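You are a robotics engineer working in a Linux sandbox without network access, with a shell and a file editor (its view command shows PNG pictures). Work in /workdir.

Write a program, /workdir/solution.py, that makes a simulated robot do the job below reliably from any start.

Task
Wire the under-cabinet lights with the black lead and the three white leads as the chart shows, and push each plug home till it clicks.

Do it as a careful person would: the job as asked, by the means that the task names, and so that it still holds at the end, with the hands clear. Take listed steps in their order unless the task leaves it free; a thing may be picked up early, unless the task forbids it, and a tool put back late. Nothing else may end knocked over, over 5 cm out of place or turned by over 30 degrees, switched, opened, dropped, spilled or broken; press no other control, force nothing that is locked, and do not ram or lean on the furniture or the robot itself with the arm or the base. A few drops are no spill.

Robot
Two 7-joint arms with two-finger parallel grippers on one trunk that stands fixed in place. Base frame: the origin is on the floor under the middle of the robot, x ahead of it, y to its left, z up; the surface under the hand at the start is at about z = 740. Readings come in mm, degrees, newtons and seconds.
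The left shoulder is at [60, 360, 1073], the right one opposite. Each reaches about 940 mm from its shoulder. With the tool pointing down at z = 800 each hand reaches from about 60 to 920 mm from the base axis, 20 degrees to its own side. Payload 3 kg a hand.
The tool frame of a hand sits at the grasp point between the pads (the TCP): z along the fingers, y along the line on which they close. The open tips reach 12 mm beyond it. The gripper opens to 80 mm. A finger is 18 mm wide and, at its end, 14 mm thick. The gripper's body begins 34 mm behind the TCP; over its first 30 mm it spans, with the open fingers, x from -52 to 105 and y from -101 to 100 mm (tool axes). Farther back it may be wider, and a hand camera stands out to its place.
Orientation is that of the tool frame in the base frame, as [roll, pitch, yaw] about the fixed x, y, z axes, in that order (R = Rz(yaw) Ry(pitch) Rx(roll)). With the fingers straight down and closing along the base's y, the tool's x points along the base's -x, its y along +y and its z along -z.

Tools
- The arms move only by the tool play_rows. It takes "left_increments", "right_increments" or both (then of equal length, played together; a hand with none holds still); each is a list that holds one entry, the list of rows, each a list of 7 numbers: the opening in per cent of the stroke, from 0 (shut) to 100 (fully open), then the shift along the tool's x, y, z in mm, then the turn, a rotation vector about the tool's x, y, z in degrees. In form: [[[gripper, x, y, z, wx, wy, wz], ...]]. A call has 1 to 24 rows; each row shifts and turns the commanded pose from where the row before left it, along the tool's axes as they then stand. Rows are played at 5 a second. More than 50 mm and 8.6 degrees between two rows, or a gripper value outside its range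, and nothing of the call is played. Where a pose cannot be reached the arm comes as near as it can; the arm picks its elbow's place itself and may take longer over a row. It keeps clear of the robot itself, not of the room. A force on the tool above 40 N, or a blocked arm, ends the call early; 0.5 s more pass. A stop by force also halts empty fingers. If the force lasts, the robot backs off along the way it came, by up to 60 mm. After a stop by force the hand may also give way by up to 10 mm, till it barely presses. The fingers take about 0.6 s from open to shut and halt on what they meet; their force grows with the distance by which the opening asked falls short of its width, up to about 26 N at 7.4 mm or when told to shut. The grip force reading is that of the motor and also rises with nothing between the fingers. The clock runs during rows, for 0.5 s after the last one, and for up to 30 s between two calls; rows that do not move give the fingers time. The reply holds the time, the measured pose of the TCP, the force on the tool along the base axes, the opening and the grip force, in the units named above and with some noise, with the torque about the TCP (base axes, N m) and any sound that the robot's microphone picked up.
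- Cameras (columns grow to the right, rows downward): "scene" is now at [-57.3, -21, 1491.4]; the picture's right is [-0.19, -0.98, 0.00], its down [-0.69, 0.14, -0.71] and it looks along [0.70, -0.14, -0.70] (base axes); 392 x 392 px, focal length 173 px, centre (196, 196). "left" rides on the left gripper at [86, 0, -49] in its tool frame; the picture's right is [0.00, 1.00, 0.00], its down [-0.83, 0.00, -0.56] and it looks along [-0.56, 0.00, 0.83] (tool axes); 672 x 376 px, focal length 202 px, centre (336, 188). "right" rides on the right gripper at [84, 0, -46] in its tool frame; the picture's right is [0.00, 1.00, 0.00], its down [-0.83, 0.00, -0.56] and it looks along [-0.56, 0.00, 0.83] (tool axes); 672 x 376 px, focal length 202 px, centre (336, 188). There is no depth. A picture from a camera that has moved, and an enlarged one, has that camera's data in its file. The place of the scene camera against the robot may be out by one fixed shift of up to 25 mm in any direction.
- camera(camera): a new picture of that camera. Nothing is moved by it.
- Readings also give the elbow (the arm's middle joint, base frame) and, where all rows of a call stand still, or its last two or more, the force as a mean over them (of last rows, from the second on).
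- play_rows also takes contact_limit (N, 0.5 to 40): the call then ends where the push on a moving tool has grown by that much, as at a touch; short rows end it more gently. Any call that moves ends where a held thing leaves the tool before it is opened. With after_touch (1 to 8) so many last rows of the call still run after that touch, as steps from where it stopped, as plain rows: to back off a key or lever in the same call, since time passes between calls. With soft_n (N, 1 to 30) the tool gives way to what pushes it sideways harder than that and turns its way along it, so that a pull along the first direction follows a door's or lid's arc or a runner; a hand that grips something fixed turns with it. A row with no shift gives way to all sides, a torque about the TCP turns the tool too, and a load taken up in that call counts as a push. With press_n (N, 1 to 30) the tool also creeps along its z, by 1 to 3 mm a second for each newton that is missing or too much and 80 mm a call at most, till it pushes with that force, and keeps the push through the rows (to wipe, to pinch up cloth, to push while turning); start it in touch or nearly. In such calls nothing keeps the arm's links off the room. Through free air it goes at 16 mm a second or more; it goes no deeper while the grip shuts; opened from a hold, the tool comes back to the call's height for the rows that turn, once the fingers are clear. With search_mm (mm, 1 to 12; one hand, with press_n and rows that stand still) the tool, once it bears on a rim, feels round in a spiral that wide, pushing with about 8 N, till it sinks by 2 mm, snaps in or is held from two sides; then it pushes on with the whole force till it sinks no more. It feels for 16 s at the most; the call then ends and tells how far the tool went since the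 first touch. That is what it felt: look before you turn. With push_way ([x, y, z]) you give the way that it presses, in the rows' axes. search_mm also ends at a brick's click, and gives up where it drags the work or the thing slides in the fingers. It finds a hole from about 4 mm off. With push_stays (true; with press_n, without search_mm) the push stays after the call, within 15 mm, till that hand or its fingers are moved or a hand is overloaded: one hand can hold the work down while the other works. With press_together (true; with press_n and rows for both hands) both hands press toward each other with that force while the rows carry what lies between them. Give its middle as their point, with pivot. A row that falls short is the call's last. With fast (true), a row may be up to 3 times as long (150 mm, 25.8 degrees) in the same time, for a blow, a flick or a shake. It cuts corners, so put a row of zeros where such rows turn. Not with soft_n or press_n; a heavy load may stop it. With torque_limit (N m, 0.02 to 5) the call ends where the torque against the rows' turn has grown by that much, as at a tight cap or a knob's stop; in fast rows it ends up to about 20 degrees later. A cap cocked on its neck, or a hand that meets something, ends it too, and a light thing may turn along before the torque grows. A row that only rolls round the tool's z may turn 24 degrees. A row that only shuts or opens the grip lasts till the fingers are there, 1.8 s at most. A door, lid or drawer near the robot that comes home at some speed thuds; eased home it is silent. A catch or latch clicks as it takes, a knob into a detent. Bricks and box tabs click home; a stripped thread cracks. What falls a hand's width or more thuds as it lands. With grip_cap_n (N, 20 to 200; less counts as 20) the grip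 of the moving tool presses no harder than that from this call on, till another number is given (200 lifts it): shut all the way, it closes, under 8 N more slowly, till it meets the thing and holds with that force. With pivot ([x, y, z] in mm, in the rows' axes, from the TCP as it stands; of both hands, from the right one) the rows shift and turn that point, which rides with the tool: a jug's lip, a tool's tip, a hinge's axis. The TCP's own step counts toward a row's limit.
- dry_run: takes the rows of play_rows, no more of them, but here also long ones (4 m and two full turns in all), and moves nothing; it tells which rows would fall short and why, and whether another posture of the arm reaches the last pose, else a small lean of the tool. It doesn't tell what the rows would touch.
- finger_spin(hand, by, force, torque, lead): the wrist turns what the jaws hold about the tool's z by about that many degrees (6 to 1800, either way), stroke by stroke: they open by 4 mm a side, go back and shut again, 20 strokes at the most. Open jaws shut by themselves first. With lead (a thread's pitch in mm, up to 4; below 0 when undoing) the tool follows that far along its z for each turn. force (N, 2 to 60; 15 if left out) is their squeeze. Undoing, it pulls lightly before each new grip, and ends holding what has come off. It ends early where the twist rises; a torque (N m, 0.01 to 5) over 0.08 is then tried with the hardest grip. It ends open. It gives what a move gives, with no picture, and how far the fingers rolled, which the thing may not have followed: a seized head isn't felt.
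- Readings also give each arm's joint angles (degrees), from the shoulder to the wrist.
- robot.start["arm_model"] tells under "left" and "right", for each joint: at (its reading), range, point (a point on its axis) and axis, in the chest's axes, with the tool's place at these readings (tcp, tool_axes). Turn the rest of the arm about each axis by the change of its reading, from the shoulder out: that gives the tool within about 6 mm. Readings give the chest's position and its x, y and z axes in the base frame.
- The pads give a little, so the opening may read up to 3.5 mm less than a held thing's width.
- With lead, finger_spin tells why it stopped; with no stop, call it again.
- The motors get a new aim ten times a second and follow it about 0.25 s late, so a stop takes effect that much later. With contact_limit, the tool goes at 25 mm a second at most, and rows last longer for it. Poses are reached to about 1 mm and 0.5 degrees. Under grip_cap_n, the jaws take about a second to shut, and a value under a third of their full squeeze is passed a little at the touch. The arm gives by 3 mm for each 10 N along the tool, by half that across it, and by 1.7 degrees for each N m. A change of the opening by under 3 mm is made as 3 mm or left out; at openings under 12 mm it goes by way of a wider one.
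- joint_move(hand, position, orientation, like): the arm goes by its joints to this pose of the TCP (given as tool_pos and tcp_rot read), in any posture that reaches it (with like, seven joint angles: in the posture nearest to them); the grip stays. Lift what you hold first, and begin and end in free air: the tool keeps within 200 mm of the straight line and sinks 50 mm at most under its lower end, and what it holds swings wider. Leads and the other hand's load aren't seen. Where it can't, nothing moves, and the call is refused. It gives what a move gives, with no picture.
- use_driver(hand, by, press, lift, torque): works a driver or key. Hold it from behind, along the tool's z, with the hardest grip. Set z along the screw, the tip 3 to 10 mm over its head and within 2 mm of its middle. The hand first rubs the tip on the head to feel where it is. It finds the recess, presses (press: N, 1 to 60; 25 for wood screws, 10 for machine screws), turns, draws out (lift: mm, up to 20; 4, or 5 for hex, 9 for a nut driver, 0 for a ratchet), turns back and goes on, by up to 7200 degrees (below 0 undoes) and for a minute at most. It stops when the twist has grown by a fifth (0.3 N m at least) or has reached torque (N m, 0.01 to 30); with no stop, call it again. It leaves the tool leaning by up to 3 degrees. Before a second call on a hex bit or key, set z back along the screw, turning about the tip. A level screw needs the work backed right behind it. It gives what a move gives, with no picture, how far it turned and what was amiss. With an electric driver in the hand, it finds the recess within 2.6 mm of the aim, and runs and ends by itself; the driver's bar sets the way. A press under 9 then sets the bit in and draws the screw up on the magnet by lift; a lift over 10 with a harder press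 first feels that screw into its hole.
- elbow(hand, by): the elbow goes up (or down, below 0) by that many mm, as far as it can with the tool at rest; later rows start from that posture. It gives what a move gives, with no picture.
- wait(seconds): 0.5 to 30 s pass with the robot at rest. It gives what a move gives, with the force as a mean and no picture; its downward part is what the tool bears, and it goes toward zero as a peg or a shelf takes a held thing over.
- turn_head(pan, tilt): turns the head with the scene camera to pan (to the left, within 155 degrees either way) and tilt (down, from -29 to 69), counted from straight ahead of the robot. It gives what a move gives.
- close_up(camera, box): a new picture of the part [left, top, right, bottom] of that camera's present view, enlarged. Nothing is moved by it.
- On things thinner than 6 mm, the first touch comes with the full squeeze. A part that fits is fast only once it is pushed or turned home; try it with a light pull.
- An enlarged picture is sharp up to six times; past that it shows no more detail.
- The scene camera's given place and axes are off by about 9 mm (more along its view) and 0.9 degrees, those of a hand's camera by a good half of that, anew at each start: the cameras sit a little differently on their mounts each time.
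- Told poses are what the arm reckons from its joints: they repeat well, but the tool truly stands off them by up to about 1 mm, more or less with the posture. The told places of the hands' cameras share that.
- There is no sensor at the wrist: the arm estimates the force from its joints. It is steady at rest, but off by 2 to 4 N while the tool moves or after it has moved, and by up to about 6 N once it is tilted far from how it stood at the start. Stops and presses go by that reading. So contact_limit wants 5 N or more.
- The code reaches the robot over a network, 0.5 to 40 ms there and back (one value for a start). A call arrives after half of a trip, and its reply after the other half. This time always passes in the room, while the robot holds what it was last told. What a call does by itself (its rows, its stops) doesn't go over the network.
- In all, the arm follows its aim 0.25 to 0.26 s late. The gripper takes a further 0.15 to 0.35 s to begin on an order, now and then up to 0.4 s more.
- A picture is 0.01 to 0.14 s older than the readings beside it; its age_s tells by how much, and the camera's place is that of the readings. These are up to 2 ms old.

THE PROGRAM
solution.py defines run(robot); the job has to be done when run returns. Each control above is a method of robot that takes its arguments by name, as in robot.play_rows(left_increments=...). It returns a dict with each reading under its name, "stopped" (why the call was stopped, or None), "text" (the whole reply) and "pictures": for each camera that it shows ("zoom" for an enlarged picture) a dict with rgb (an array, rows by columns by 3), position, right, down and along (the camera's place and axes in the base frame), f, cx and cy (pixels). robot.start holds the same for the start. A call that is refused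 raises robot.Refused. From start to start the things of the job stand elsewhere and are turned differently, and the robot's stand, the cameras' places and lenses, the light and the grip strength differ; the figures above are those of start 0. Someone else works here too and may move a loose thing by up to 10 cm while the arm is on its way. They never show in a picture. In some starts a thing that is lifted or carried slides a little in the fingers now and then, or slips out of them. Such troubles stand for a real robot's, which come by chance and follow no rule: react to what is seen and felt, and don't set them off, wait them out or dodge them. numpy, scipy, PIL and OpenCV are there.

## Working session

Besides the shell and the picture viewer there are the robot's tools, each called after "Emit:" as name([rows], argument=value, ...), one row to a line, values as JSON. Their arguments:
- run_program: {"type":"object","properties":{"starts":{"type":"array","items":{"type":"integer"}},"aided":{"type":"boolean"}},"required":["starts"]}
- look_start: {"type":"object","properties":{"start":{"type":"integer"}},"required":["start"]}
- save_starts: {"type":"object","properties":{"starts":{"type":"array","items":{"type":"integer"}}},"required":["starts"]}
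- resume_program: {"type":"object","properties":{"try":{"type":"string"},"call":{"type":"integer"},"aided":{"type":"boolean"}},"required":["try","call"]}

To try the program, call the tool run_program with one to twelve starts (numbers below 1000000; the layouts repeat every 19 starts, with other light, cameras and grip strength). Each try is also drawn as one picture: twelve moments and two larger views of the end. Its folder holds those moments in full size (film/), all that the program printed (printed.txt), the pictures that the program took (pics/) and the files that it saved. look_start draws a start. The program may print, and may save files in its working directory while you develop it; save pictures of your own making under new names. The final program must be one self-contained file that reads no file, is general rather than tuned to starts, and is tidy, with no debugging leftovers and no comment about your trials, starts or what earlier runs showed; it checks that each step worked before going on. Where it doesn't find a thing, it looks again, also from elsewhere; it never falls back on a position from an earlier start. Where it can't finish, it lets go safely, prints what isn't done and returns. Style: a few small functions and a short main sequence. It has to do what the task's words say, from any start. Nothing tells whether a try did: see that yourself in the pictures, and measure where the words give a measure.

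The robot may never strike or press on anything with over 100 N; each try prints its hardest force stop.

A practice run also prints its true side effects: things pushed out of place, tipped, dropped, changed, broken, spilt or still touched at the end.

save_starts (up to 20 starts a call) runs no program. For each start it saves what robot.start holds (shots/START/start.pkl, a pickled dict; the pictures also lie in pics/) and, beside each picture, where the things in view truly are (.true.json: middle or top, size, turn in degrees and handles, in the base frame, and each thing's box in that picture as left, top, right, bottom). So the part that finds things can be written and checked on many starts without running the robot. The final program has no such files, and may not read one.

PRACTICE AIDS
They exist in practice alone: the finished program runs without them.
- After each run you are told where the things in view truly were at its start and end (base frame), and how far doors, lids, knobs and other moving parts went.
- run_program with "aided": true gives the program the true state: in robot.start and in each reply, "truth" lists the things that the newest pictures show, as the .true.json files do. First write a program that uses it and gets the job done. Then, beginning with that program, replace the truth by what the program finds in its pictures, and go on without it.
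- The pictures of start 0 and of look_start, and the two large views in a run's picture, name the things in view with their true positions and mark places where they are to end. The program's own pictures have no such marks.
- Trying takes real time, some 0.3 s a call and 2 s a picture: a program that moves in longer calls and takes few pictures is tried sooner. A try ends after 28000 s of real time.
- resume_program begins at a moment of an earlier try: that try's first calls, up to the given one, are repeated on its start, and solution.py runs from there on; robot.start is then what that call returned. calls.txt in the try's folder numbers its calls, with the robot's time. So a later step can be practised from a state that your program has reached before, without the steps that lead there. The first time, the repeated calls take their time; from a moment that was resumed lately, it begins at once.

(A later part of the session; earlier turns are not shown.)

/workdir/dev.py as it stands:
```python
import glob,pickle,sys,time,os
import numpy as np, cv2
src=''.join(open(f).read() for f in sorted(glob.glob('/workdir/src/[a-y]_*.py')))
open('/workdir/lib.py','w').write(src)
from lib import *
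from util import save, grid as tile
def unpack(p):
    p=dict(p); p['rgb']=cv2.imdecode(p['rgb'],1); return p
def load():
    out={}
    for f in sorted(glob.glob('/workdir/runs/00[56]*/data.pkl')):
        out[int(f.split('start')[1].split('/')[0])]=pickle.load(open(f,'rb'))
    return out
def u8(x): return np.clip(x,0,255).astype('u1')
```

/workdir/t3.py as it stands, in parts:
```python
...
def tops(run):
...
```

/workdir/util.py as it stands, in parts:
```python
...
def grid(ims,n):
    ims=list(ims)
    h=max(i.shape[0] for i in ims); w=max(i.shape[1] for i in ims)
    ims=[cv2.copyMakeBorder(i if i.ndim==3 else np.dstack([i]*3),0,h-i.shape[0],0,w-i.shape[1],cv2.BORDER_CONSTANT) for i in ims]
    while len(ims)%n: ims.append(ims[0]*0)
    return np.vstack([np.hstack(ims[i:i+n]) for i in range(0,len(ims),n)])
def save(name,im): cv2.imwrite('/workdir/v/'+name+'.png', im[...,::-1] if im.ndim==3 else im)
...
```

Emit:
run_program(starts=[0,10,13,14,16,3,4,6], aided=true)

```text
start 0: the program ran to its end; ended at 515 s after 333 calls; force stops 0; side effects: none; picture: runs/011_start0/film.png
truly, at the start (base frame, mm): black lead middle [689.0, 110.0, 743.0]; black plug middle [688.0, 266.0, 746.0], turned 23.0 degrees; black plug middle [691.0, -46.0, 746.0], turned 93.0 degrees; white lead middle [659.0, -82.0, 744.0]; white plug middle [680.0, 151.0, 746.0], turned 140.0 degrees; white plug middle [669.0, -311.0, 746.0], turned -164.0 degrees; white lead middle [676.0, -139.0, 743.0]; white plug middle [623.0, 91.0, 746.0], turned -75.0 degrees; white plug middle [725.0, -369.0, 746.0], turned 79.0 degrees; white lead middle [620.0, 3.0, 743.0]; white plug middle [647.0, 237.0, 746.0], turned -99.0 degrees; white plug middle [592.0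, -231.0, 746.0], turned 84.0 degrees; toe kick clip middle [681.0, 467.0, 755.0], turned -80.0 degrees; leveling foot middle [623.0, 552.0, 759.0], turned -90.0 degrees; leveling foot middle [708.0, 552.0, 759.0], turned -90.0 degrees
truly, at the end (base frame, mm): black lead middle [646.0, 153.0, 764.0]; black plug middle [730.0, 195.0, 776.0], turned -71.0 degrees; black plug middle [730.0, 112.0, 776.0], turned 133.0 degrees; white lead middle [634.0, -93.0, 756.0]; white plug middle [730.0, 58.0, 776.0], turned -3.0 degrees; white plug middle [730.0, -220.0, 776.0], turned -113.0 degrees; white lead middle [640.0, -149.0, 756.0]; white plug middle [729.0, 12.0, 776.0], turned 26.0 degrees; white plug middle [731.0, -315.0, 776.0], turned -128.0 degrees; white lead middle [609.0, -85.0, 756.0]; white plug middle [730.0, -32.0, 776.0], turned -15.0 degrees; white plug middle [731.0, -125.0, 776.0], turned -168.0 degrees; leveling foot middle [623.0, 552.0, 759.0], turned -90.0 degrees; toe kick clip middle [681.0, 467.0, 755.0], turned -80.0 degrees; leveling foot middle [708.0, 552.0, 759.0], turned -90.0 degrees; leveling foot middle [793.0, 552.0, 759.0], turned -90.0 degrees
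seats 123ABCINOUT

start 10: the program ran to its end; ended at 442 s after 294 calls; force stops 0; side effects: none; picture: runs/011_start10/film.png
truly, at the start (base frame, mm): black lead middle [756.0, 126.0, 743.0]; black plug middle [762.0, 282.0, 746.0], turned -15.0 degrees; black plug middle [750.0, -29.0, 746.0], turned -81.0 degrees; white lead middle [711.0, 20.0, 744.0]; white plug middle [724.0, 254.0, 747.0], turned -100.0 degrees; white plug middle [715.0, -215.0, 746.0], turned 170.0 degrees; white lead middle [675.0, -9.0, 743.0]; white plug middle [671.0, 227.0, 746.0], turned 63.0 degrees; white plug middle [679.0, -245.0, 746.0], turned 102.0 degrees; white lead middle [717.0, 87.0, 743.0]; white plug middle [695.0, 321.0, 746.0], turned -178.0 degrees; white plug middle [736.0, -148.0, 746.0], turned 34.0 degrees
truly, at the end (base frame, mm): black lead middle [699.0, 216.0, 763.0]; black plug middle [781.0, 245.0, 776.0], turned 78.0 degrees; black plug middle [781.0, 162.0, 776.0], turned -179.0 degrees; white lead middle [680.0, -21.0, 756.0]; white plug middle [779.0, 108.0, 776.0], turned -92.0 degrees; white plug middle [781.0, -170.0, 776.0], turned 98.0 degrees; white lead middle [690.0, -100.0, 758.0]; white plug middle [780.0, 63.0, 775.0], turned 0.0 degrees; white plug middle [780.0, -265.0, 776.0], turned -131.0 degrees; white lead middle [686.0, 19.0, 759.0]; white plug middle [781.0, 18.0, 776.0], turned 85.0 degrees; white plug middle [780.0, -75.0, 775.0], turned 118.0 degrees; leveling foot middle [673.0, 602.0, 759.0], turned -90.0 degrees; toe kick clip middle [731.0, 517.0, 755.0], turned -80.0 degrees; leveling foot middle [758.0, 602.0, 759.0], turned -90.0 degrees
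seats 123ABCINOUT

start 13: the program ran to its end; ended at 552 s after 344 calls; force stops 0; side effects: none; picture: runs/011_start13/film.png
truly, at the start (base frame, mm): black lead middle [699.0, 120.0, 743.0]; black plug middle [682.0, 275.0, 746.0], turned 90.0 degrees; black plug middle [700.0, -35.0, 746.0], turned 141.0 degrees; white lead middle [679.0, -127.0, 747.0]; white plug middle [685.0, 106.0, 747.0], turned -82.0 degrees; white plug middle [657.0, -360.0, 746.0], turned 144.0 degrees; white lead middle [723.0, -143.0, 743.0]; white plug middle [722.0, 91.0, 746.0], turned 174.0 degrees; white plug middle [714.0, -378.0, 746.0], turned 132.0 degrees; white lead middle [669.0, 39.0, 743.0]; white plug middle [640.0, 273.0, 746.0], turned 39.0 degrees; white plug middle [701.0, -194.0, 746.0], turned 103.0 degrees; toe kick clip middle [681.0, 467.0, 755.0], turned -80.0 degrees
truly, at the end (base frame, mm): black lead middle [699.0, 120.0, 743.0]; black plug middle [682.0, 275.0, 746.0], turned 63.0 degrees; black plug middle [700.0, -35.0, 746.0], turned 1.0 degrees; white lead middle [626.0, -85.0, 759.0]; white plug middle [729.0, 58.0, 776.0], turned 91.0 degrees; white plug middle [730.0, -220.0, 776.0], turned 100.0 degrees; white lead middle [675.0, -149.0, 749.0]; white plug middle [727.0, 72.0, 746.0], turned 0.0 degrees; white plug middle [730.0, -315.0, 776.0], turned -115.0 degrees; white lead middle [608.0, -67.0, 755.0]; white plug middle [729.0, -32.0, 776.0], turned -50.0 degrees; white plug middle [730.0, -125.0, 776.0], turned -92.0 degrees; leveling foot middle [623.0, 552.0, 759.0], turned -90.0 degrees; toe kick clip middle [681.0, 467.0, 755.0], turned -80.0 degrees; leveling foot middle [708.0, 552.0, 759.0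], turned -90.0 degrees; toe kick clip middle [806.0, 462.0, 755.0], turned -105.0 degrees
seats 13ABC

start 14: the program ran to its end; ended at 448 s after 276 calls; force stops 0; side effects: none; picture: runs/011_start14/film.png
truly, at the start (base frame, mm): black lead middle [701.0, 85.0, 743.0]; black plug middle [694.0, 240.0, 746.0], turned -8.0 degrees; black plug middle [708.0, -71.0, 746.0], turned -77.0 degrees; white lead middle [677.0, -68.0, 743.0]; white plug middle [672.0, 167.0, 746.0], turned 82.0 degrees; white plug middle [684.0, -304.0, 746.0], turned 109.0 degrees; white lead middle [621.0, -54.0, 744.0]; white plug middle [659.0, 177.0, 746.0], turned -27.0 degrees; white plug middle [629.0, -286.0, 746.0], turned 166.0 degrees; white lead middle [641.0, 16.0, 744.0]; white plug middle [605.0, 242.0, 746.0], turned 28.0 degrees; white plug middle [734.0, -199.0, 746.0], turned -57.0 degrees; toe kick clip middle [681.0, 467.0, 755.0], turned -80.0 degrees
truly, at the end (base frame, mm): black lead middle [701.0, 85.0, 743.0]; black plug middle [694.0, 240.0, 746.0], turned -7.0 degrees; black plug middle [708.0, -71.0, 746.0], turned -73.0 degrees; white lead middle [642.0, -152.0, 755.0]; white plug middle [730.0, 13.0, 776.0], turned 48.0 degrees; white plug middle [730.0, -315.0, 776.0], turned -104.0 degrees; white lead middle [623.0, -116.0, 753.0]; white plug middle [729.0, 57.0, 776.0], turned -17.0 degrees; white plug middle [680.0, -261.0, 749.0], turned 38.0 degrees; white lead middle [617.0, -79.0, 750.0]; white plug middle [730.0, -32.0, 776.0], turned 166.0 degrees; white plug middle [647.0, -267.0, 746.0], turned 27.0 degrees; leveling foot middle [623.0, 552.0, 759.0], turned -90.0 degrees; toe kick clip middle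 [681.0, 467.0, 755.0], turned -80.0 degrees; leveling foot middle [708.0, 552.0, 759.0], turned -90.0 degrees; toe kick clip middle [806.0, 462.0, 755.0], turned -105.0 degrees
seats 123BC

start 16: the program ran to its end; ended at 595 s after 366 calls; force stops 0; side effects: none; picture: runs/011_start16/film.png
truly, at the start (base frame, mm): black lead middle [691.0, 54.0, 744.0]; black plug middle [695.0, 209.0, 746.0], turned 61.0 degrees; black plug middle [709.0, -100.0, 746.0], turned -78.0 degrees; white lead middle [639.0, -125.0, 743.0]; white plug middle [655.0, 111.0, 746.0], turned 58.0 degrees; white plug middle [623.0, -360.0, 746.0], turned 97.0 degrees; white lead middle [698.0, -129.0, 743.0]; white plug middle [683.0, 106.0, 748.0], turned 5.0 degrees; white plug middle [716.0, -364.0, 746.0], turned 177.0 degrees; white lead middle [641.0, 127.0, 743.0]; white plug middle [692.0, 357.0, 746.0], turned 73.0 degrees; white plug middle [590.0, -103.0, 746.0], turned 93.0 degrees; toe kick clip middle [681.0, 467.0, 755.0], turned -80.0 degrees; leveling foot middle [623.0, 552.0, 759.0], turned -90.0 degrees; leveling foot middle [708.0, 552.0, 759.0], turned -90.0 degrees; toe kick clip middle [806.0, 462.0, 755.0], turned -105.0 degrees
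truly, at the end (base frame, mm): black lead middle [661.0, 34.0, 743.0]; black plug middle [692.0, 186.0, 746.0], turned -6.0 degrees; black plug middle [664.0, -119.0, 746.0], turned -80.0 degrees; white lead middle [626.0, -83.0, 755.0]; white plug middle [730.0, 58.0, 775.0], turned -3.0 degrees; white plug middle [729.0, -220.0, 776.0], turned 152.0 degrees; white lead middle [654.0, -156.0, 753.0]; white plug middle [730.0, 13.0, 777.0], turned 148.0 degrees; white plug middle [730.0, -315.0, 776.0], turned -91.0 degrees; white lead middle [609.0, -75.0, 756.0]; white plug middle [731.0, -32.0, 776.0], turned 84.0 degrees; white plug middle [731.0, -125.0, 776.0], turned -167.0 degrees; leveling foot middle [623.0, 552.0, 759.0], turned -90.0 degrees; toe kick clip middle [681.0, 467.0, 755.0], turned -80.0 degrees; leveling foot middle [708.0, 552.0, 759.0], turned -90.0 degrees; toe kick clip middle [806.0, 462.0, 755.0], turned -105.0 degrees
seats 123ABC

start 3: the program ran to its end; ended at 465 s after 298 calls; force stops 1, the hardest at 43 N; side effects: none; picture: runs/011_start3/film.png
truly, at the start (base frame, mm): black lead middle [707.0, 120.0, 743.0]; black plug middle [696.0, 275.0, 746.0], turned -9.0 degrees; black plug middle [719.0, -36.0, 746.0], turned -75.0 degrees; white lead middle [676.0, -152.0, 743.0]; white plug middle [666.0, 83.0, 746.0], turned 64.0 degrees; white plug middle [687.0, -388.0, 746.0], turned 103.0 degrees; white lead middle [610.0, -69.0, 744.0]; white plug middle [649.0, 163.0, 746.0], turned -82.0 degrees; white plug middle [578.0, -303.0, 746.0], turned 107.0 degrees; white lead middle [624.0, 101.0, 743.0]; white plug middle [598.0, 336.0, 746.0], turned 16.0 degrees; white plug middle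 [648.0, -133.0, 746.0], turned 56.0 degrees
truly, at the end (base frame, mm): black lead middle [592.0, 183.0, 739.0]; black plug middle [730.0, 195.0, 776.0], turned 4.0 degrees; black plug middle [518.0, 155.0, 628.0], turned -117.0 degrees; white lead middle [642.0, -154.0, 755.0]; white plug middle [731.0, 13.0, 776.0], turned 89.0 degrees; white plug middle [730.0, -315.0, 776.0], turned 84.0 degrees; white lead middle [632.0, -61.0, 762.0]; white plug middle [728.0, 58.0, 775.0], turned -34.0 degrees; white plug middle [731.0, -220.0, 776.0], turned -120.0 degrees; white lead middle [608.0, -77.0, 755.0]; white plug middle [730.0, -32.0, 776.0], turned -5.0 degrees; white plug middle [729.0, -125.0, 776.0], turned 115.0 degrees; leveling foot middle [623.0, 552.0, 759.0], turned -90.0 degrees; toe kick clip middle [681.0, 467.0, 755.0], turned -80.0 degrees; leveling foot middle [708.0, 552.0, 759.0], turned -90.0 degrees; toe kick clip middle [806.0, 462.0, 755.0], turned -105.0 degrees
seats 123ABCOUT

start 4: the program ran to its end; ended at 395 s after 259 calls; force stops 0; side effects: none; picture: runs/011_start4/film.png
truly, at the start (base frame, mm): black lead middle [691.0, 83.0, 743.0]; black plug middle [678.0, 237.0, 746.0], turned -68.0 degrees; black plug middle [690.0, -73.0, 746.0], turned -59.0 degrees; white lead middle [660.0, -119.0, 743.0]; white plug middle [677.0, 116.0, 746.0], turned 98.0 degrees; white plug middle [641.0, -354.0, 746.0], turned 93.0 degrees; white lead middle [629.0, -40.0, 743.0]; white plug middle [644.0, 195.0, 746.0], turned 66.0 degrees; white plug middle [627.0, -276.0, 746.0], turned 98.0 degrees; white lead middle [611.0, 108.0, 743.0]; white plug middle [629.0, 343.0, 746.0], turned 56.0 degrees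; white plug middle [594.0, -127.0, 746.0], turned 91.0 degrees; toe kick clip middle [681.0, 467.0, 755.0], turned -80.0 degrees
truly, at the end (base frame, mm): black lead middle [690.0, 57.0, 759.0]; black plug middle [736.0, 125.0, 749.0], turned -37.0 degrees; black plug middle [730.0, 112.0, 776.0], turned -70.0 degrees; white lead middle [650.0, -139.0, 754.0]; white plug middle [730.0, 14.0, 776.0], turned 31.0 degrees; white plug middle [730.0, -315.0, 776.0], turned 110.0 degrees; white lead middle [626.0, -81.0, 755.0]; white plug middle [730.0, 58.0, 776.0], turned 74.0 degrees; white plug middle [729.0, -220.0, 776.0], turned 150.0 degrees; white lead middle [622.0, -40.0, 758.0]; white plug middle [730.0, -32.0, 777.0], turned 164.0 degrees; white plug middle [729.0, -125.0, 775.0], turned 173.0 degrees; leveling foot middle [623.0, 552.0, 759.0], turned -90.0 degrees; toe kick clip middle [681.0, 467.0, 755.0], turned -80.0 degrees; leveling foot middle [708.0, 552.0, 759.0], turned -90.0 degrees; leveling foot middle [793.0, 552.0, 759.0], turned -90.0 degrees
seats 123ABCIN

start 6: the program ran to its end; ended at 370 s after 246 calls; force stops 0; side effects: none; picture: runs/011_start6/film.png
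truly, at the start (base frame, mm): black lead middle [707.0, 93.0, 743.0]; black plug middle [715.0, 249.0, 746.0], turned -16.0 degrees; black plug middle [699.0, -62.0, 746.0], turned -82.0 degrees; white lead middle [680.0, -82.0, 743.0]; white plug middle [688.0, 154.0, 746.0], turned 60.0 degrees; white plug middle [673.0, -318.0, 746.0], turned 99.0 degrees; white lead middle [620.0, -56.0, 743.0]; white plug middle [645.0, 178.0, 746.0], turned 56.0 degrees; white plug middle [595.0, -291.0, 746.0], turned 94.0 degrees; white lead middle [599.0, 116.0, 743.0]; white plug middle [604.0, 351.0, 746.0], turned 60.0 degrees; white plug middle [594.0, -120.0, 746.0], turned 99.0 degrees; toe kick clip middle [681.0, 467.0, 755.0], turned -80.0 degrees; leveling foot middle [623.0, 552.0, 759.0], turned -90.0 degrees; toe kick clip middle [806.0, 462.0, 755.0], turned -105.0 degrees; leveling foot middle [708.0, 552.0, 759.0], turned -90.0 degrees
truly, at the end (base frame, mm): black lead middle [696.0, 55.0, 764.0]; black plug middle [739.0, 114.0, 746.0], turned -13.0 degrees; black plug middle [731.0, 112.0, 777.0], turned -3.0 degrees; white lead middle [644.0, -149.0, 754.0]; white plug middle [730.0, 14.0, 775.0], turned 11.0 degrees; white plug middle [730.0, -315.0, 776.0], turned 108.0 degrees; white lead middle [627.0, -83.0, 756.0]; white plug middle [731.0, 58.0, 776.0], turned 94.0 degrees; white plug middle [730.0, -220.0, 776.0], turned -153.0 degrees; white lead middle [628.0, -34.0, 760.0]; white plug middle [730.0, -32.0, 777.0], turned 159.0 degrees; white plug middle [729.0, -125.0, 776.0], turned 173.0 degrees; leveling foot middle [623.0, 552.0, 759.0], turned -90.0 degrees; toe kick clip middle [681.0, 467.0, 755.0], turned -80.0 degrees;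 leveling foot middle [708.0, 552.0, 759.0], turned -90.0 degrees; leveling foot middle [793.0, 552.0, 759.0], turned -90.0 degrees
seats 123ABCIN
```

```bash
cd /workdir; cat > show.sh <<'EOF'
#!/bin/sh
# short digest of a run's logs
for d in runs/$1*; do echo "== $d"; grep -e TROUBLE -e GIVE -e ' draw' -e search $d/log.txt | sed -e 's/array//g' -e 's/stopped in row [0-9]* ([a-z]* hand)://' -e 's/; the commanded pose.* \(one\|got\)//' -e 's/  */ /g' | cut -c1-150; done
EOF
chmod +x show.sh; ./show.sh 011
```

```text
== runs/011_start0
 draw C ('right', ([ -50., -266., -34.]), ([-66., 10., 0.]), ([-155., -246., -30.]), (14, ([-100., -287., -30.]), -13, 43))
 drawn None 2.9
 draw 1 ('left', ([-91., 94., -34.]), ([72., -6., 0.]), ([-155., 14., -30.]), (19, ([-105., 96., -30.]), 54, 41))
 drawn None 2.9
 draw IN ('left', ([-117., 71., -34.]), ([-64., 0., 0.]), ([-140., 191., -30.]), (13, ([-113., 120., -30.]), -79, 43))
 drawn None 2.9
== runs/011_start10
 draw IN ('left', ([-132., 111., -34.]), ([-85., 0., 0.]), ([-125., 251., -30.]), (23, ([-116., 134., -30.]), -90, 41))
 drawn None 2.9
== runs/011_start13
 draw 2 ('right', ([-47., -46., -34.]), ([ 62., -10., 0.]), ([-155., -166., -30.]), (33, ([-69., -42., -30.]), 54, 19))
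TROUBLE the fingers did not get a clean hold
 draw 2 ('right', ([-47., -45., -34.]), ([ 61., -10., 0.]), ([-155., -165., -30.]), (33, ([-68., -42., -30.]), 54, 17))
TROUBLE the fingers did not get a clean hold
 draw 2 ('right', ([-47., -46., -34.]), ([ 62., -10., 0.]), ([-155., -166., -30.]), (33, ([-69., -42., -30.]), 54, 19))
TROUBLE the fingers did not get a clean hold
 draw 2 ('right', ([-47., -46., -34.]), ([ 62., -10., 0.]), ([-155., -166., -30.]), (33, ([-69., -42., -30.]), 54, 18))
TROUBLE the fingers did not get a clean hold
 draw 2 ('right', ([-47., -46., -34.]), ([ 63., -10., 0.]), ([-155., -166., -30.]), (33, ([-69., -43., -30.]), 54, 19))
TROUBLE the fingers did not get a clean hold
 draw 2 ('right', ([-47., -45., -34.]), ([ 62., -10., 0.]), ([-155., -165., -30.]), (33, ([-68., -42., -30.]), 54, 18))
TROUBLE the fingers did not get a clean hold
 draw 2 ('right', ([-47., -46., -34.]), ([ 61., -10., 0.]), ([-155., -166., -30.]), (33, ([-68., -43., -30.]), 54, 18))
TROUBLE the fingers did not get a clean hold
 draw 2 ('right', ([-48., -45., -34.]), ([ 64., -10., 0.]), ([-155., -165., -30.]), (33, ([-68., -42., -30.]), 54, 18))
TROUBLE the fingers did not get a clean hold
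 draw 2 ('right', ([-48., -45., -34.]), ([ 63., -10., 0.]), ([-155., -165., -30.]), (33, ([-68., -42., -30.]), 54, 18))
TROUBLE the fingers did not get a clean hold
 draw 2 ('right', ([-47., -46., -34.]), ([ 63., -10., 0.]), ([-155., -166., -30.]), (33, ([-69., -42., -30.]), 54, 19))
TROUBLE the fingers did not get a clean hold
 draw 2 ('right', ([-47., -45., -34.]), ([ 62., -10., 0.]), ([-155., -165., -30.]), (33, ([-68., -42., -30.]), 54, 18))
TROUBLE the fingers did not get a clean hold
== runs/011_start14
 draw A ('right', ([-173., -150., -34.]), ([-37., 0., 0.]), ([-65., -10., -30.]), (33, ([ -92., -125., -30.]), -99, 30))
 drawn None 2.4
 draw A ('left', ([-195., 8., -34.]), ([-76., 0., 0.]), ([-110., 108., -30.]), (60, ([-114., -119., -30.]), -55, 10))
 drawn None 2.7
 draw A ('right', ([ -81., -125., -30.]), ([-68., 6., 0.]), ([-155., -265., -30.]), (3, ([-142., -296., -30.]), -68, 43))
 drawn the force on the tool changed by as much as was asked 2.4
 draw A ('right', ([ -99., -172., -32.]), ([-79., 6., 0.]), ([-155., -252., -30.]), (6, ([-148., -299., -30.]), -82, 45))
 drawn the force on the tool changed by as much as was asked 3.0
GIVE UP the leads could not be followed in the pictures
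== runs/011_start16
 draw C ('right', ([ -48., -166., -34.]), ([-90., 10., 0.]), ([-155., -346., -30.]), (35, ([ -68., -285., -30.]), 17, 28))
TROUBLE the fingers did not get a clean hold
 draw C ('right', ([ -48., -167., -34.]), ([-88., 10., 0.]), ([-155., -347., -30.]), (35, ([ -67., -286., -30.]), 17, 28))
TROUBLE the fingers did not get a clean hold
 draw C ('right', ([ -48., -167., -34.]), ([-90., 10., 0.]), ([-155., -347., -30.]), (35, ([ -66., -286., -30.]), 16, 27))
TROUBLE the fingers did not get a clean hold
 draw C ('right', ([ -48., -166., -34.]), ([-90., 10., 0.]), ([-155., -346., -30.]), (35, ([ -68., -285., -30.]), 17, 28))
TROUBLE the fingers did not get a clean hold
 draw C ('right', ([ -49., -167., -34.]), ([-90., 10., 0.]), ([-155., -347., -30.]), (35, ([ -66., -286., -30.]), 16, 27))
TROUBLE the fingers did not get a clean hold
 draw C ('right', ([ -48., -167., -34.]), ([-90., 10., 0.]), ([-155., -347., -30.]), (35, ([ -66., -286., -30.]), 16, 27))
TROUBLE the fingers did not get a clean hold
 draw C ('right', ([ -48., -166., -34.]), ([-90., 10., 0.]), ([-155., -346., -30.]), (35, ([ -67., -285., -30.]), 16, 27))
TROUBLE the fingers did not get a clean hold
 draw C ('right', ([ -48., -167., -34.]), ([-90., 10., 0.]), ([-155., -347., -30.]), (35, ([ -67., -286., -30.]), 17, 28))
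TROUBLE the fingers did not get a clean hold
 draw C ('right', ([ -48., -167., -34.]), ([-91., 10., 0.]), ([-155., -347., -30.]), (35, ([ -67., -286., -30.]), 17, 28))
TROUBLE the fingers did not get a clean hold
 draw 1 ('left', ([-112., 103., -34.]), ([64., 0., 0.]), ([-155., 23., -30.]), (11, ([-122., 87., -30.]), 62, 41))
 drawn None 2.4
== runs/011_start3
 draw IN ('left', ([-84., 51., -32.]), ([-46., 6., 0.]), ([-155., 151., -30.]), (5, ([-122., 116., -30.]), -46, 44))
 drawn the force on the tool changed by as much as was asked 2.3
 draw IN ('left', ([-153., 106., -34.]), ([-84., 0., 0.]), ([-155., 246., -30.]), (19, ([-150., 146., -30.]), -89, 41))
 drawn None 2.3
GIVE UP the leads could not be followed in the pictures
== runs/011_start4
 draw OUT None
TROUBLE no plug can be reached
== runs/011_start6
 draw OUT None
TROUBLE no plug can be reached
```

```bash
cd /workdir; f(){ sed -e 's/stopped in row [0-9]* ([a-z]* hand)://' -e 's/; the commanded pose.* \(one\|got\)//' -e 's/None//g' -e 's/  */ /g'; }; grep -A9 'push 1' runs/011_start3/log.txt | f | cut -c1-140; echo; grep -A7 'push B' runs/011_start14/log.txt | f;  grep -A7 'push 3' runs/011_start13/log.txt | f; grep -h -B2 -m1 TROUBLE runs/011_start1[36]/log.txt | f; tail -22 runs/011_start3/log.txt | f | cut -c1-120; cat > tops.py <<'EOF'
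import sys,glob,cv2,numpy as np
from util import save
ims=[]
for a in sys.argv[1:]:
    run,ks=a.split(':'); fs=sorted(glob.glob(f'runs/{run}/top*.jpg'))
    for k in ks.split(','):
        im=cv2.resize(cv2.imread(fs[int(k)])[:500,130:1800,::-1],None,fx=.36,fy=.36,interpolation=cv2.INTER_AREA).copy()
        cv2.putText(im,f'{run[4:]} {k}',(5,170),0,.5,(255,255,0),1); ims.append(im)
from util import grid
save('a',grid(ims,2))
EOF
rm -f v/a.png; ls runs/011_start14/top* | wc -l; python3 tops.py 011_start14:1,2,3,4,5,6,7,8,9,10
```

```text
 push 1 0 251
 step 3.0 2.6 [-2.9 3.9 2.8] 
 step 5.5 3.8 [-7.9 5.7 4.7] 
 step 8.0 4.6 [-11.8 7.4 4.6] 
 step 10.5 7.7 [-11.9 7.4 4.9] 
 step 13.0 9.3 [-12.2 6.6 4.6] snap 
 held in [-1. 0.1 11. ] 90 10.9
 survey white [0.88] 4 1993.0
 survey black [0.82, 0.76] 2 inf
 option 3 left [-134. 297.] 90 54

 push B 0 68
 step 3.0 3.0 [-1.8 -1.1 1.6] 
 step 5.5 4.3 [-3.3 -0.2 1.4] 
 step 8.0 6.3 [-7.5 -0.5 1.7] 
 step 10.5 8.1 [-7.6 -0.4 1.9] 
 step 13.0 10.6 [-8.6 -0.8 2.8] snap 
 held in [-1.1 0.2 11.3] 89 11.1
 survey white [0.88, 0.87, 0.81, 0.8, 0.75] 3 27.0
 push 3 0 251
 step 3.0 2.6 [-4.8 2.8 1.6] 
 step 5.5 4.2 [-10.2 5. 3. ] 
 step 8.0 4.6 [-13.9 6.4 4.1] 
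 step 10.5 5.7 [-18.5 7.5 5.8] 
 step 13.0 8.9 [-17.2 7. 4.4] snap 
 held in [-0.5 -0.4 10.3] 91 11.0
 survey white [0.58] 5 1991.0
 down [-0.1 -0.9 0.3] [-0.1 -0.4 -1.6]
 grip 0.0 29.6
TROUBLE the fingers did not get a clean hold
--
 down [-0.2 0.6 -0.2] [ 1.6 -0.6 -1.6]
 grip 0.0 34.3
TROUBLE the fingers did not get a clean hold
 held in [-1.6 0. 9.3] 89 10.9
 survey white [] 5 1991.0
 survey black [0.78] 2 inf
 option IN left [-51. 16.] -46 -10
 draw IN ('left', array([-84., 51., -32.]), array([-46., 6., 0.]), array([-155., 151., -30.]), (5, array([-122., 116., -
 down [-0.5 -0.8 -0.1] [0.1 1.3 2.2]
 grip 2.3 38.4
 drawn the force on the tool changed by as much as was asked 2.3
 survey white [] 6 1988.0
 survey black [0.72] 4 inf
 option IN left [-138. 8.] -80 -13
 draw IN ('left', array([-153., 106., -34.]), array([-84., 0., 0.]), array([-155., 246., -30.]), (19, array([-150., 146.
 down [0.5 0.2 0.4] [0.1 1.7 0.1]
 grip 2.3 37.6
 drawn 2.3
 survey white [] 7 1987.0
 survey black [0.35] 349 inf
 survey white [] 7 1987.0
 survey black [0.33] 67 inf
 survey white [] 8 1986.0
 survey black [0.35] 348 inf
GIVE UP the leads could not be followed in the pictures
12
```

View /workdir/v/a.png

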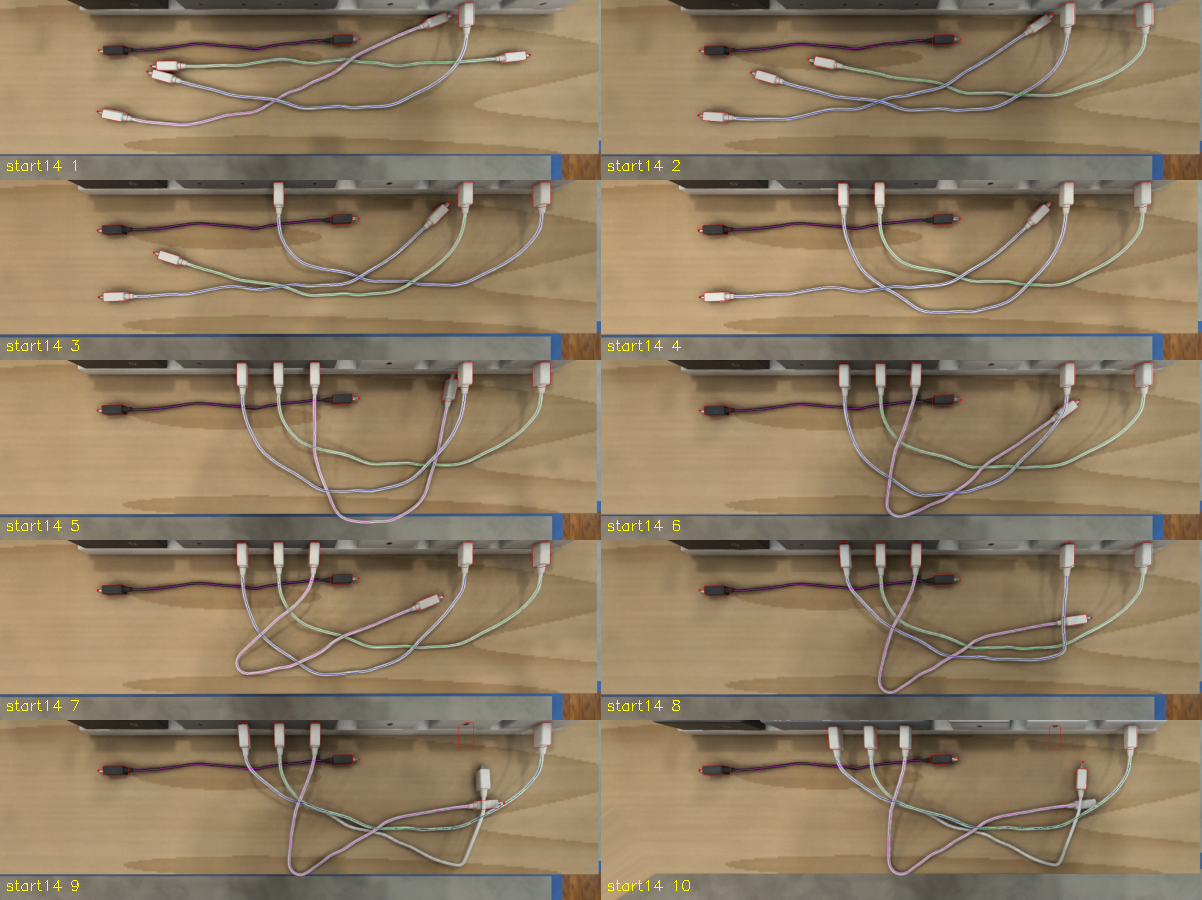

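```bash
cd /workdir; rm -f v/a.png; python3 tops.py 011_start3:6,7,8,9 011_start4:6,7 011_start6:6,7 011_start13:0,5 011_start16:0,-1
```

```text
(no output)
```

View /workdir/v/a.png

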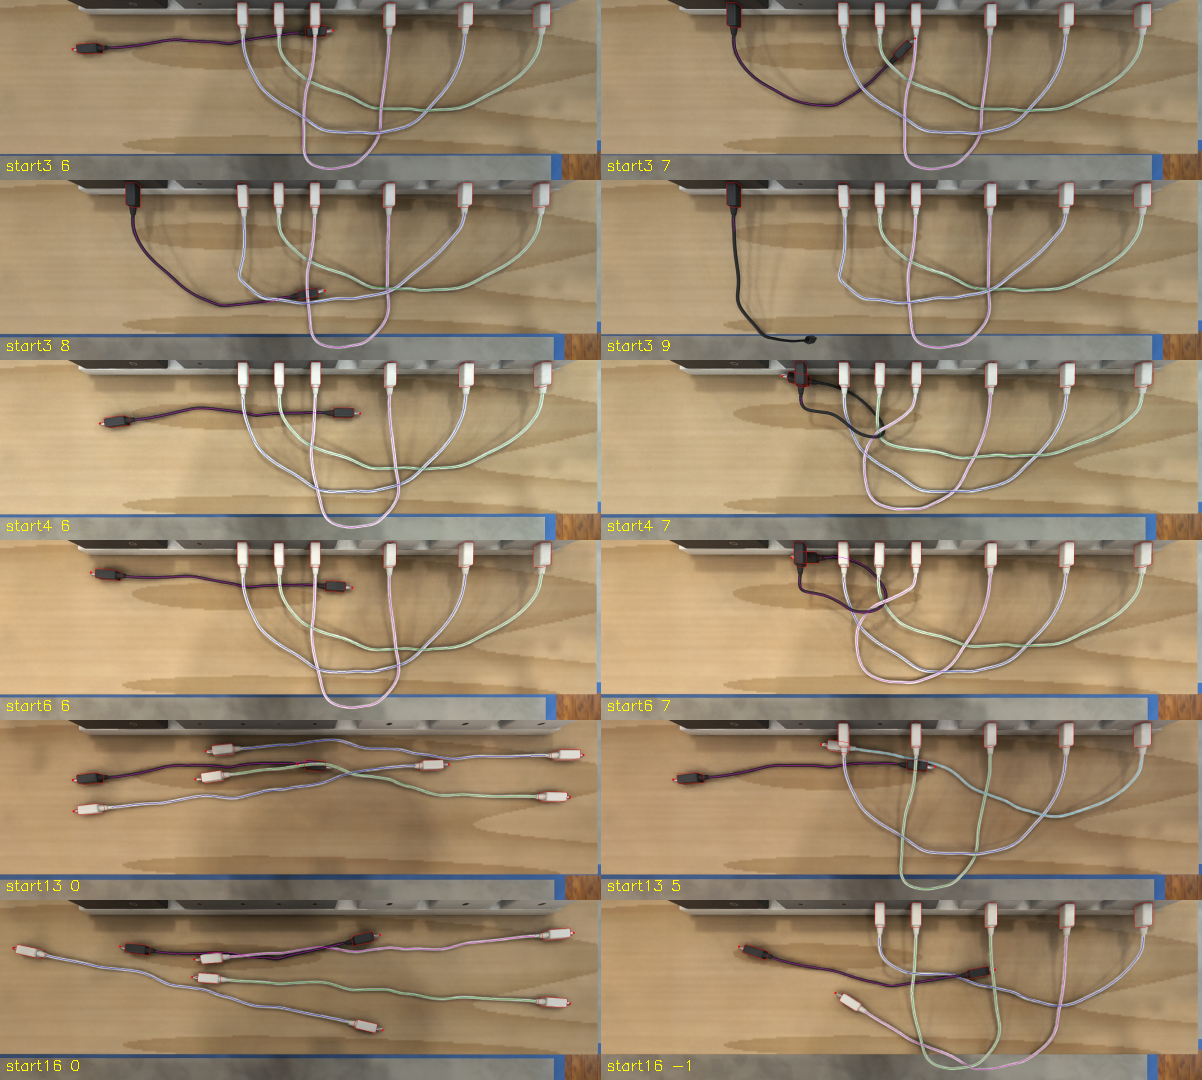

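```bash
cd /workdir
for d in runs/011*; do echo $d $(grep 'held far' $d/log.txt | sed -e 's/  held far//' -e 's/  */ /g' | awk '{$NF=""; print}' | tr '\n' ' '); done; grep -h -c 'push . [12]' runs/011*/log.txt | tr '\n' ' '; grep -h snap runs/011*/log.txt | awk '{print $3, $4,$5}' | tr -d '[' | awk '{printf "%s/%s ", $1, $2}'
```

```text
runs/011_start0 [-1.6 0.6 9.4] 90 [-2.3 0.3 9.1] 90 [-0.6 -0.4 9.7] 88 [-0.3 -0.2 8.5] 90 [-2. -0.1 10.4] 90 [-1.6 -0.4 9.4] 90 [-0.8 0.3 9.1] 90 [-1.1 -0.4 9.2] 91
runs/011_start10 [-1. -0.4 13. ] 90 [-0.4 0.3 12.5] 90 [-1.5 0.2 11.8] 90 [-1.1 -0.4 13.8] 90 [ 0.4 -0.7 10.9] 89 [-0.2 -0.1 11.1] 90 [-1.1 -0.6 12.3] 90 [-0.3 -1.2 11.4] 90
runs/011_start13 [-2.1 -0.4 10.1] 90 [-1.6 -1. 11. ] 90 [-1.4 -0.1 11.6] 90 [-0.8 -0.9 9.8] 90 [-0.5 -0.6 11. ] 90
runs/011_start14 [-1.1 -0.3 10.8] 90 [-0.3 0.4 9. ] 91 [-0.4 0.4 10.3] 90 [-1.5 -0.1 10.3] 90 [-1.1 0.2 9.6] 90
runs/011_start16 [-0.3 -0.2 11. ] 90 [ 0.3 0.3 11.6] 90 [-0.8 1. 9.9] 90 [0.8 0.5 9.9] 90 [-0.6 0.5 7.1] 87 [-1.5 0.3 10.4] 95
runs/011_start3 [-0.8 -0.6 11.3] 90 [ 0.4 -0.2 11.1] 90 [ 1. -0.5 10.9] 89 [-2.3 0.1 10.4] 90 [-0.7 -0.2 11.2] 90 [-1.6 -0. 10.9] 90 [-1.8 0.1 8.7] 90
runs/011_start4 [-0.8 -0.3 10.8] 94 [-0.2 0.2 10.5] 90 [ 0.1 0.5 10. ] 90 [0.4 0.3 8.9] 90 [-1.3 -0.2 10.3] 90 [-1.4 -0.2 9.2] 90 [-3.4 -0.1 8.6] 90
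runs/011_start6 [ 0.5 0.1 11.9] 90 [ 0.8 -0.3 11.4] 90 [-1.3 -0.1 11.5] 90 [-1.7 0.8 10.8] 94 [-2.4 0.5 10.2] 90 [-1.9 0. 10.9] 89 [-0.2 0.9 10.9] 90
0 0 0 0 0 0 0 0 9.7/-11.2 8.5/-15.6 10.2/-16.9 10.8/-17.1 8.8/-15.2 9.4/-9.6 9.5/-10.6 9.3/-11.5 9.4/-9.3 10.5/-8.8 9.9/-12.3 8.3/-16.8 9.8/-10.1 10.3/-10.7 9.9/-17.2 10.6/-17. 9.4/-12.3 9.6/-13.2 9.7/-7.3 9.5/-9.6 8.9/-17.2 10.6/-8.6 11.1/-11.9 11.2/-12.3 8.5/-12. 10.2/-16.3 10.9/-13.7 9.6/-10.7 10.2/-8.9 11.0/-14.4 10.4/-17.6 9.4/-16.6 10.3/-8.7 12.0/-20.5 12.0/-10.7 8.4/-14.2 9.3/-12.2 8.7/-15.4 7.6/-15.3 7.8/-9.2 8.7/-10.8 9.9/-10.9 10.3/-12.7 9.6/-9.4 10.4/-8.9 8.2/-14.1 10.6/-9.1 12.2/-7.1 10.3/-11.5 8.2/-8.9 8.2/-14. 8.0/-17. 10.8/-17.7 
```

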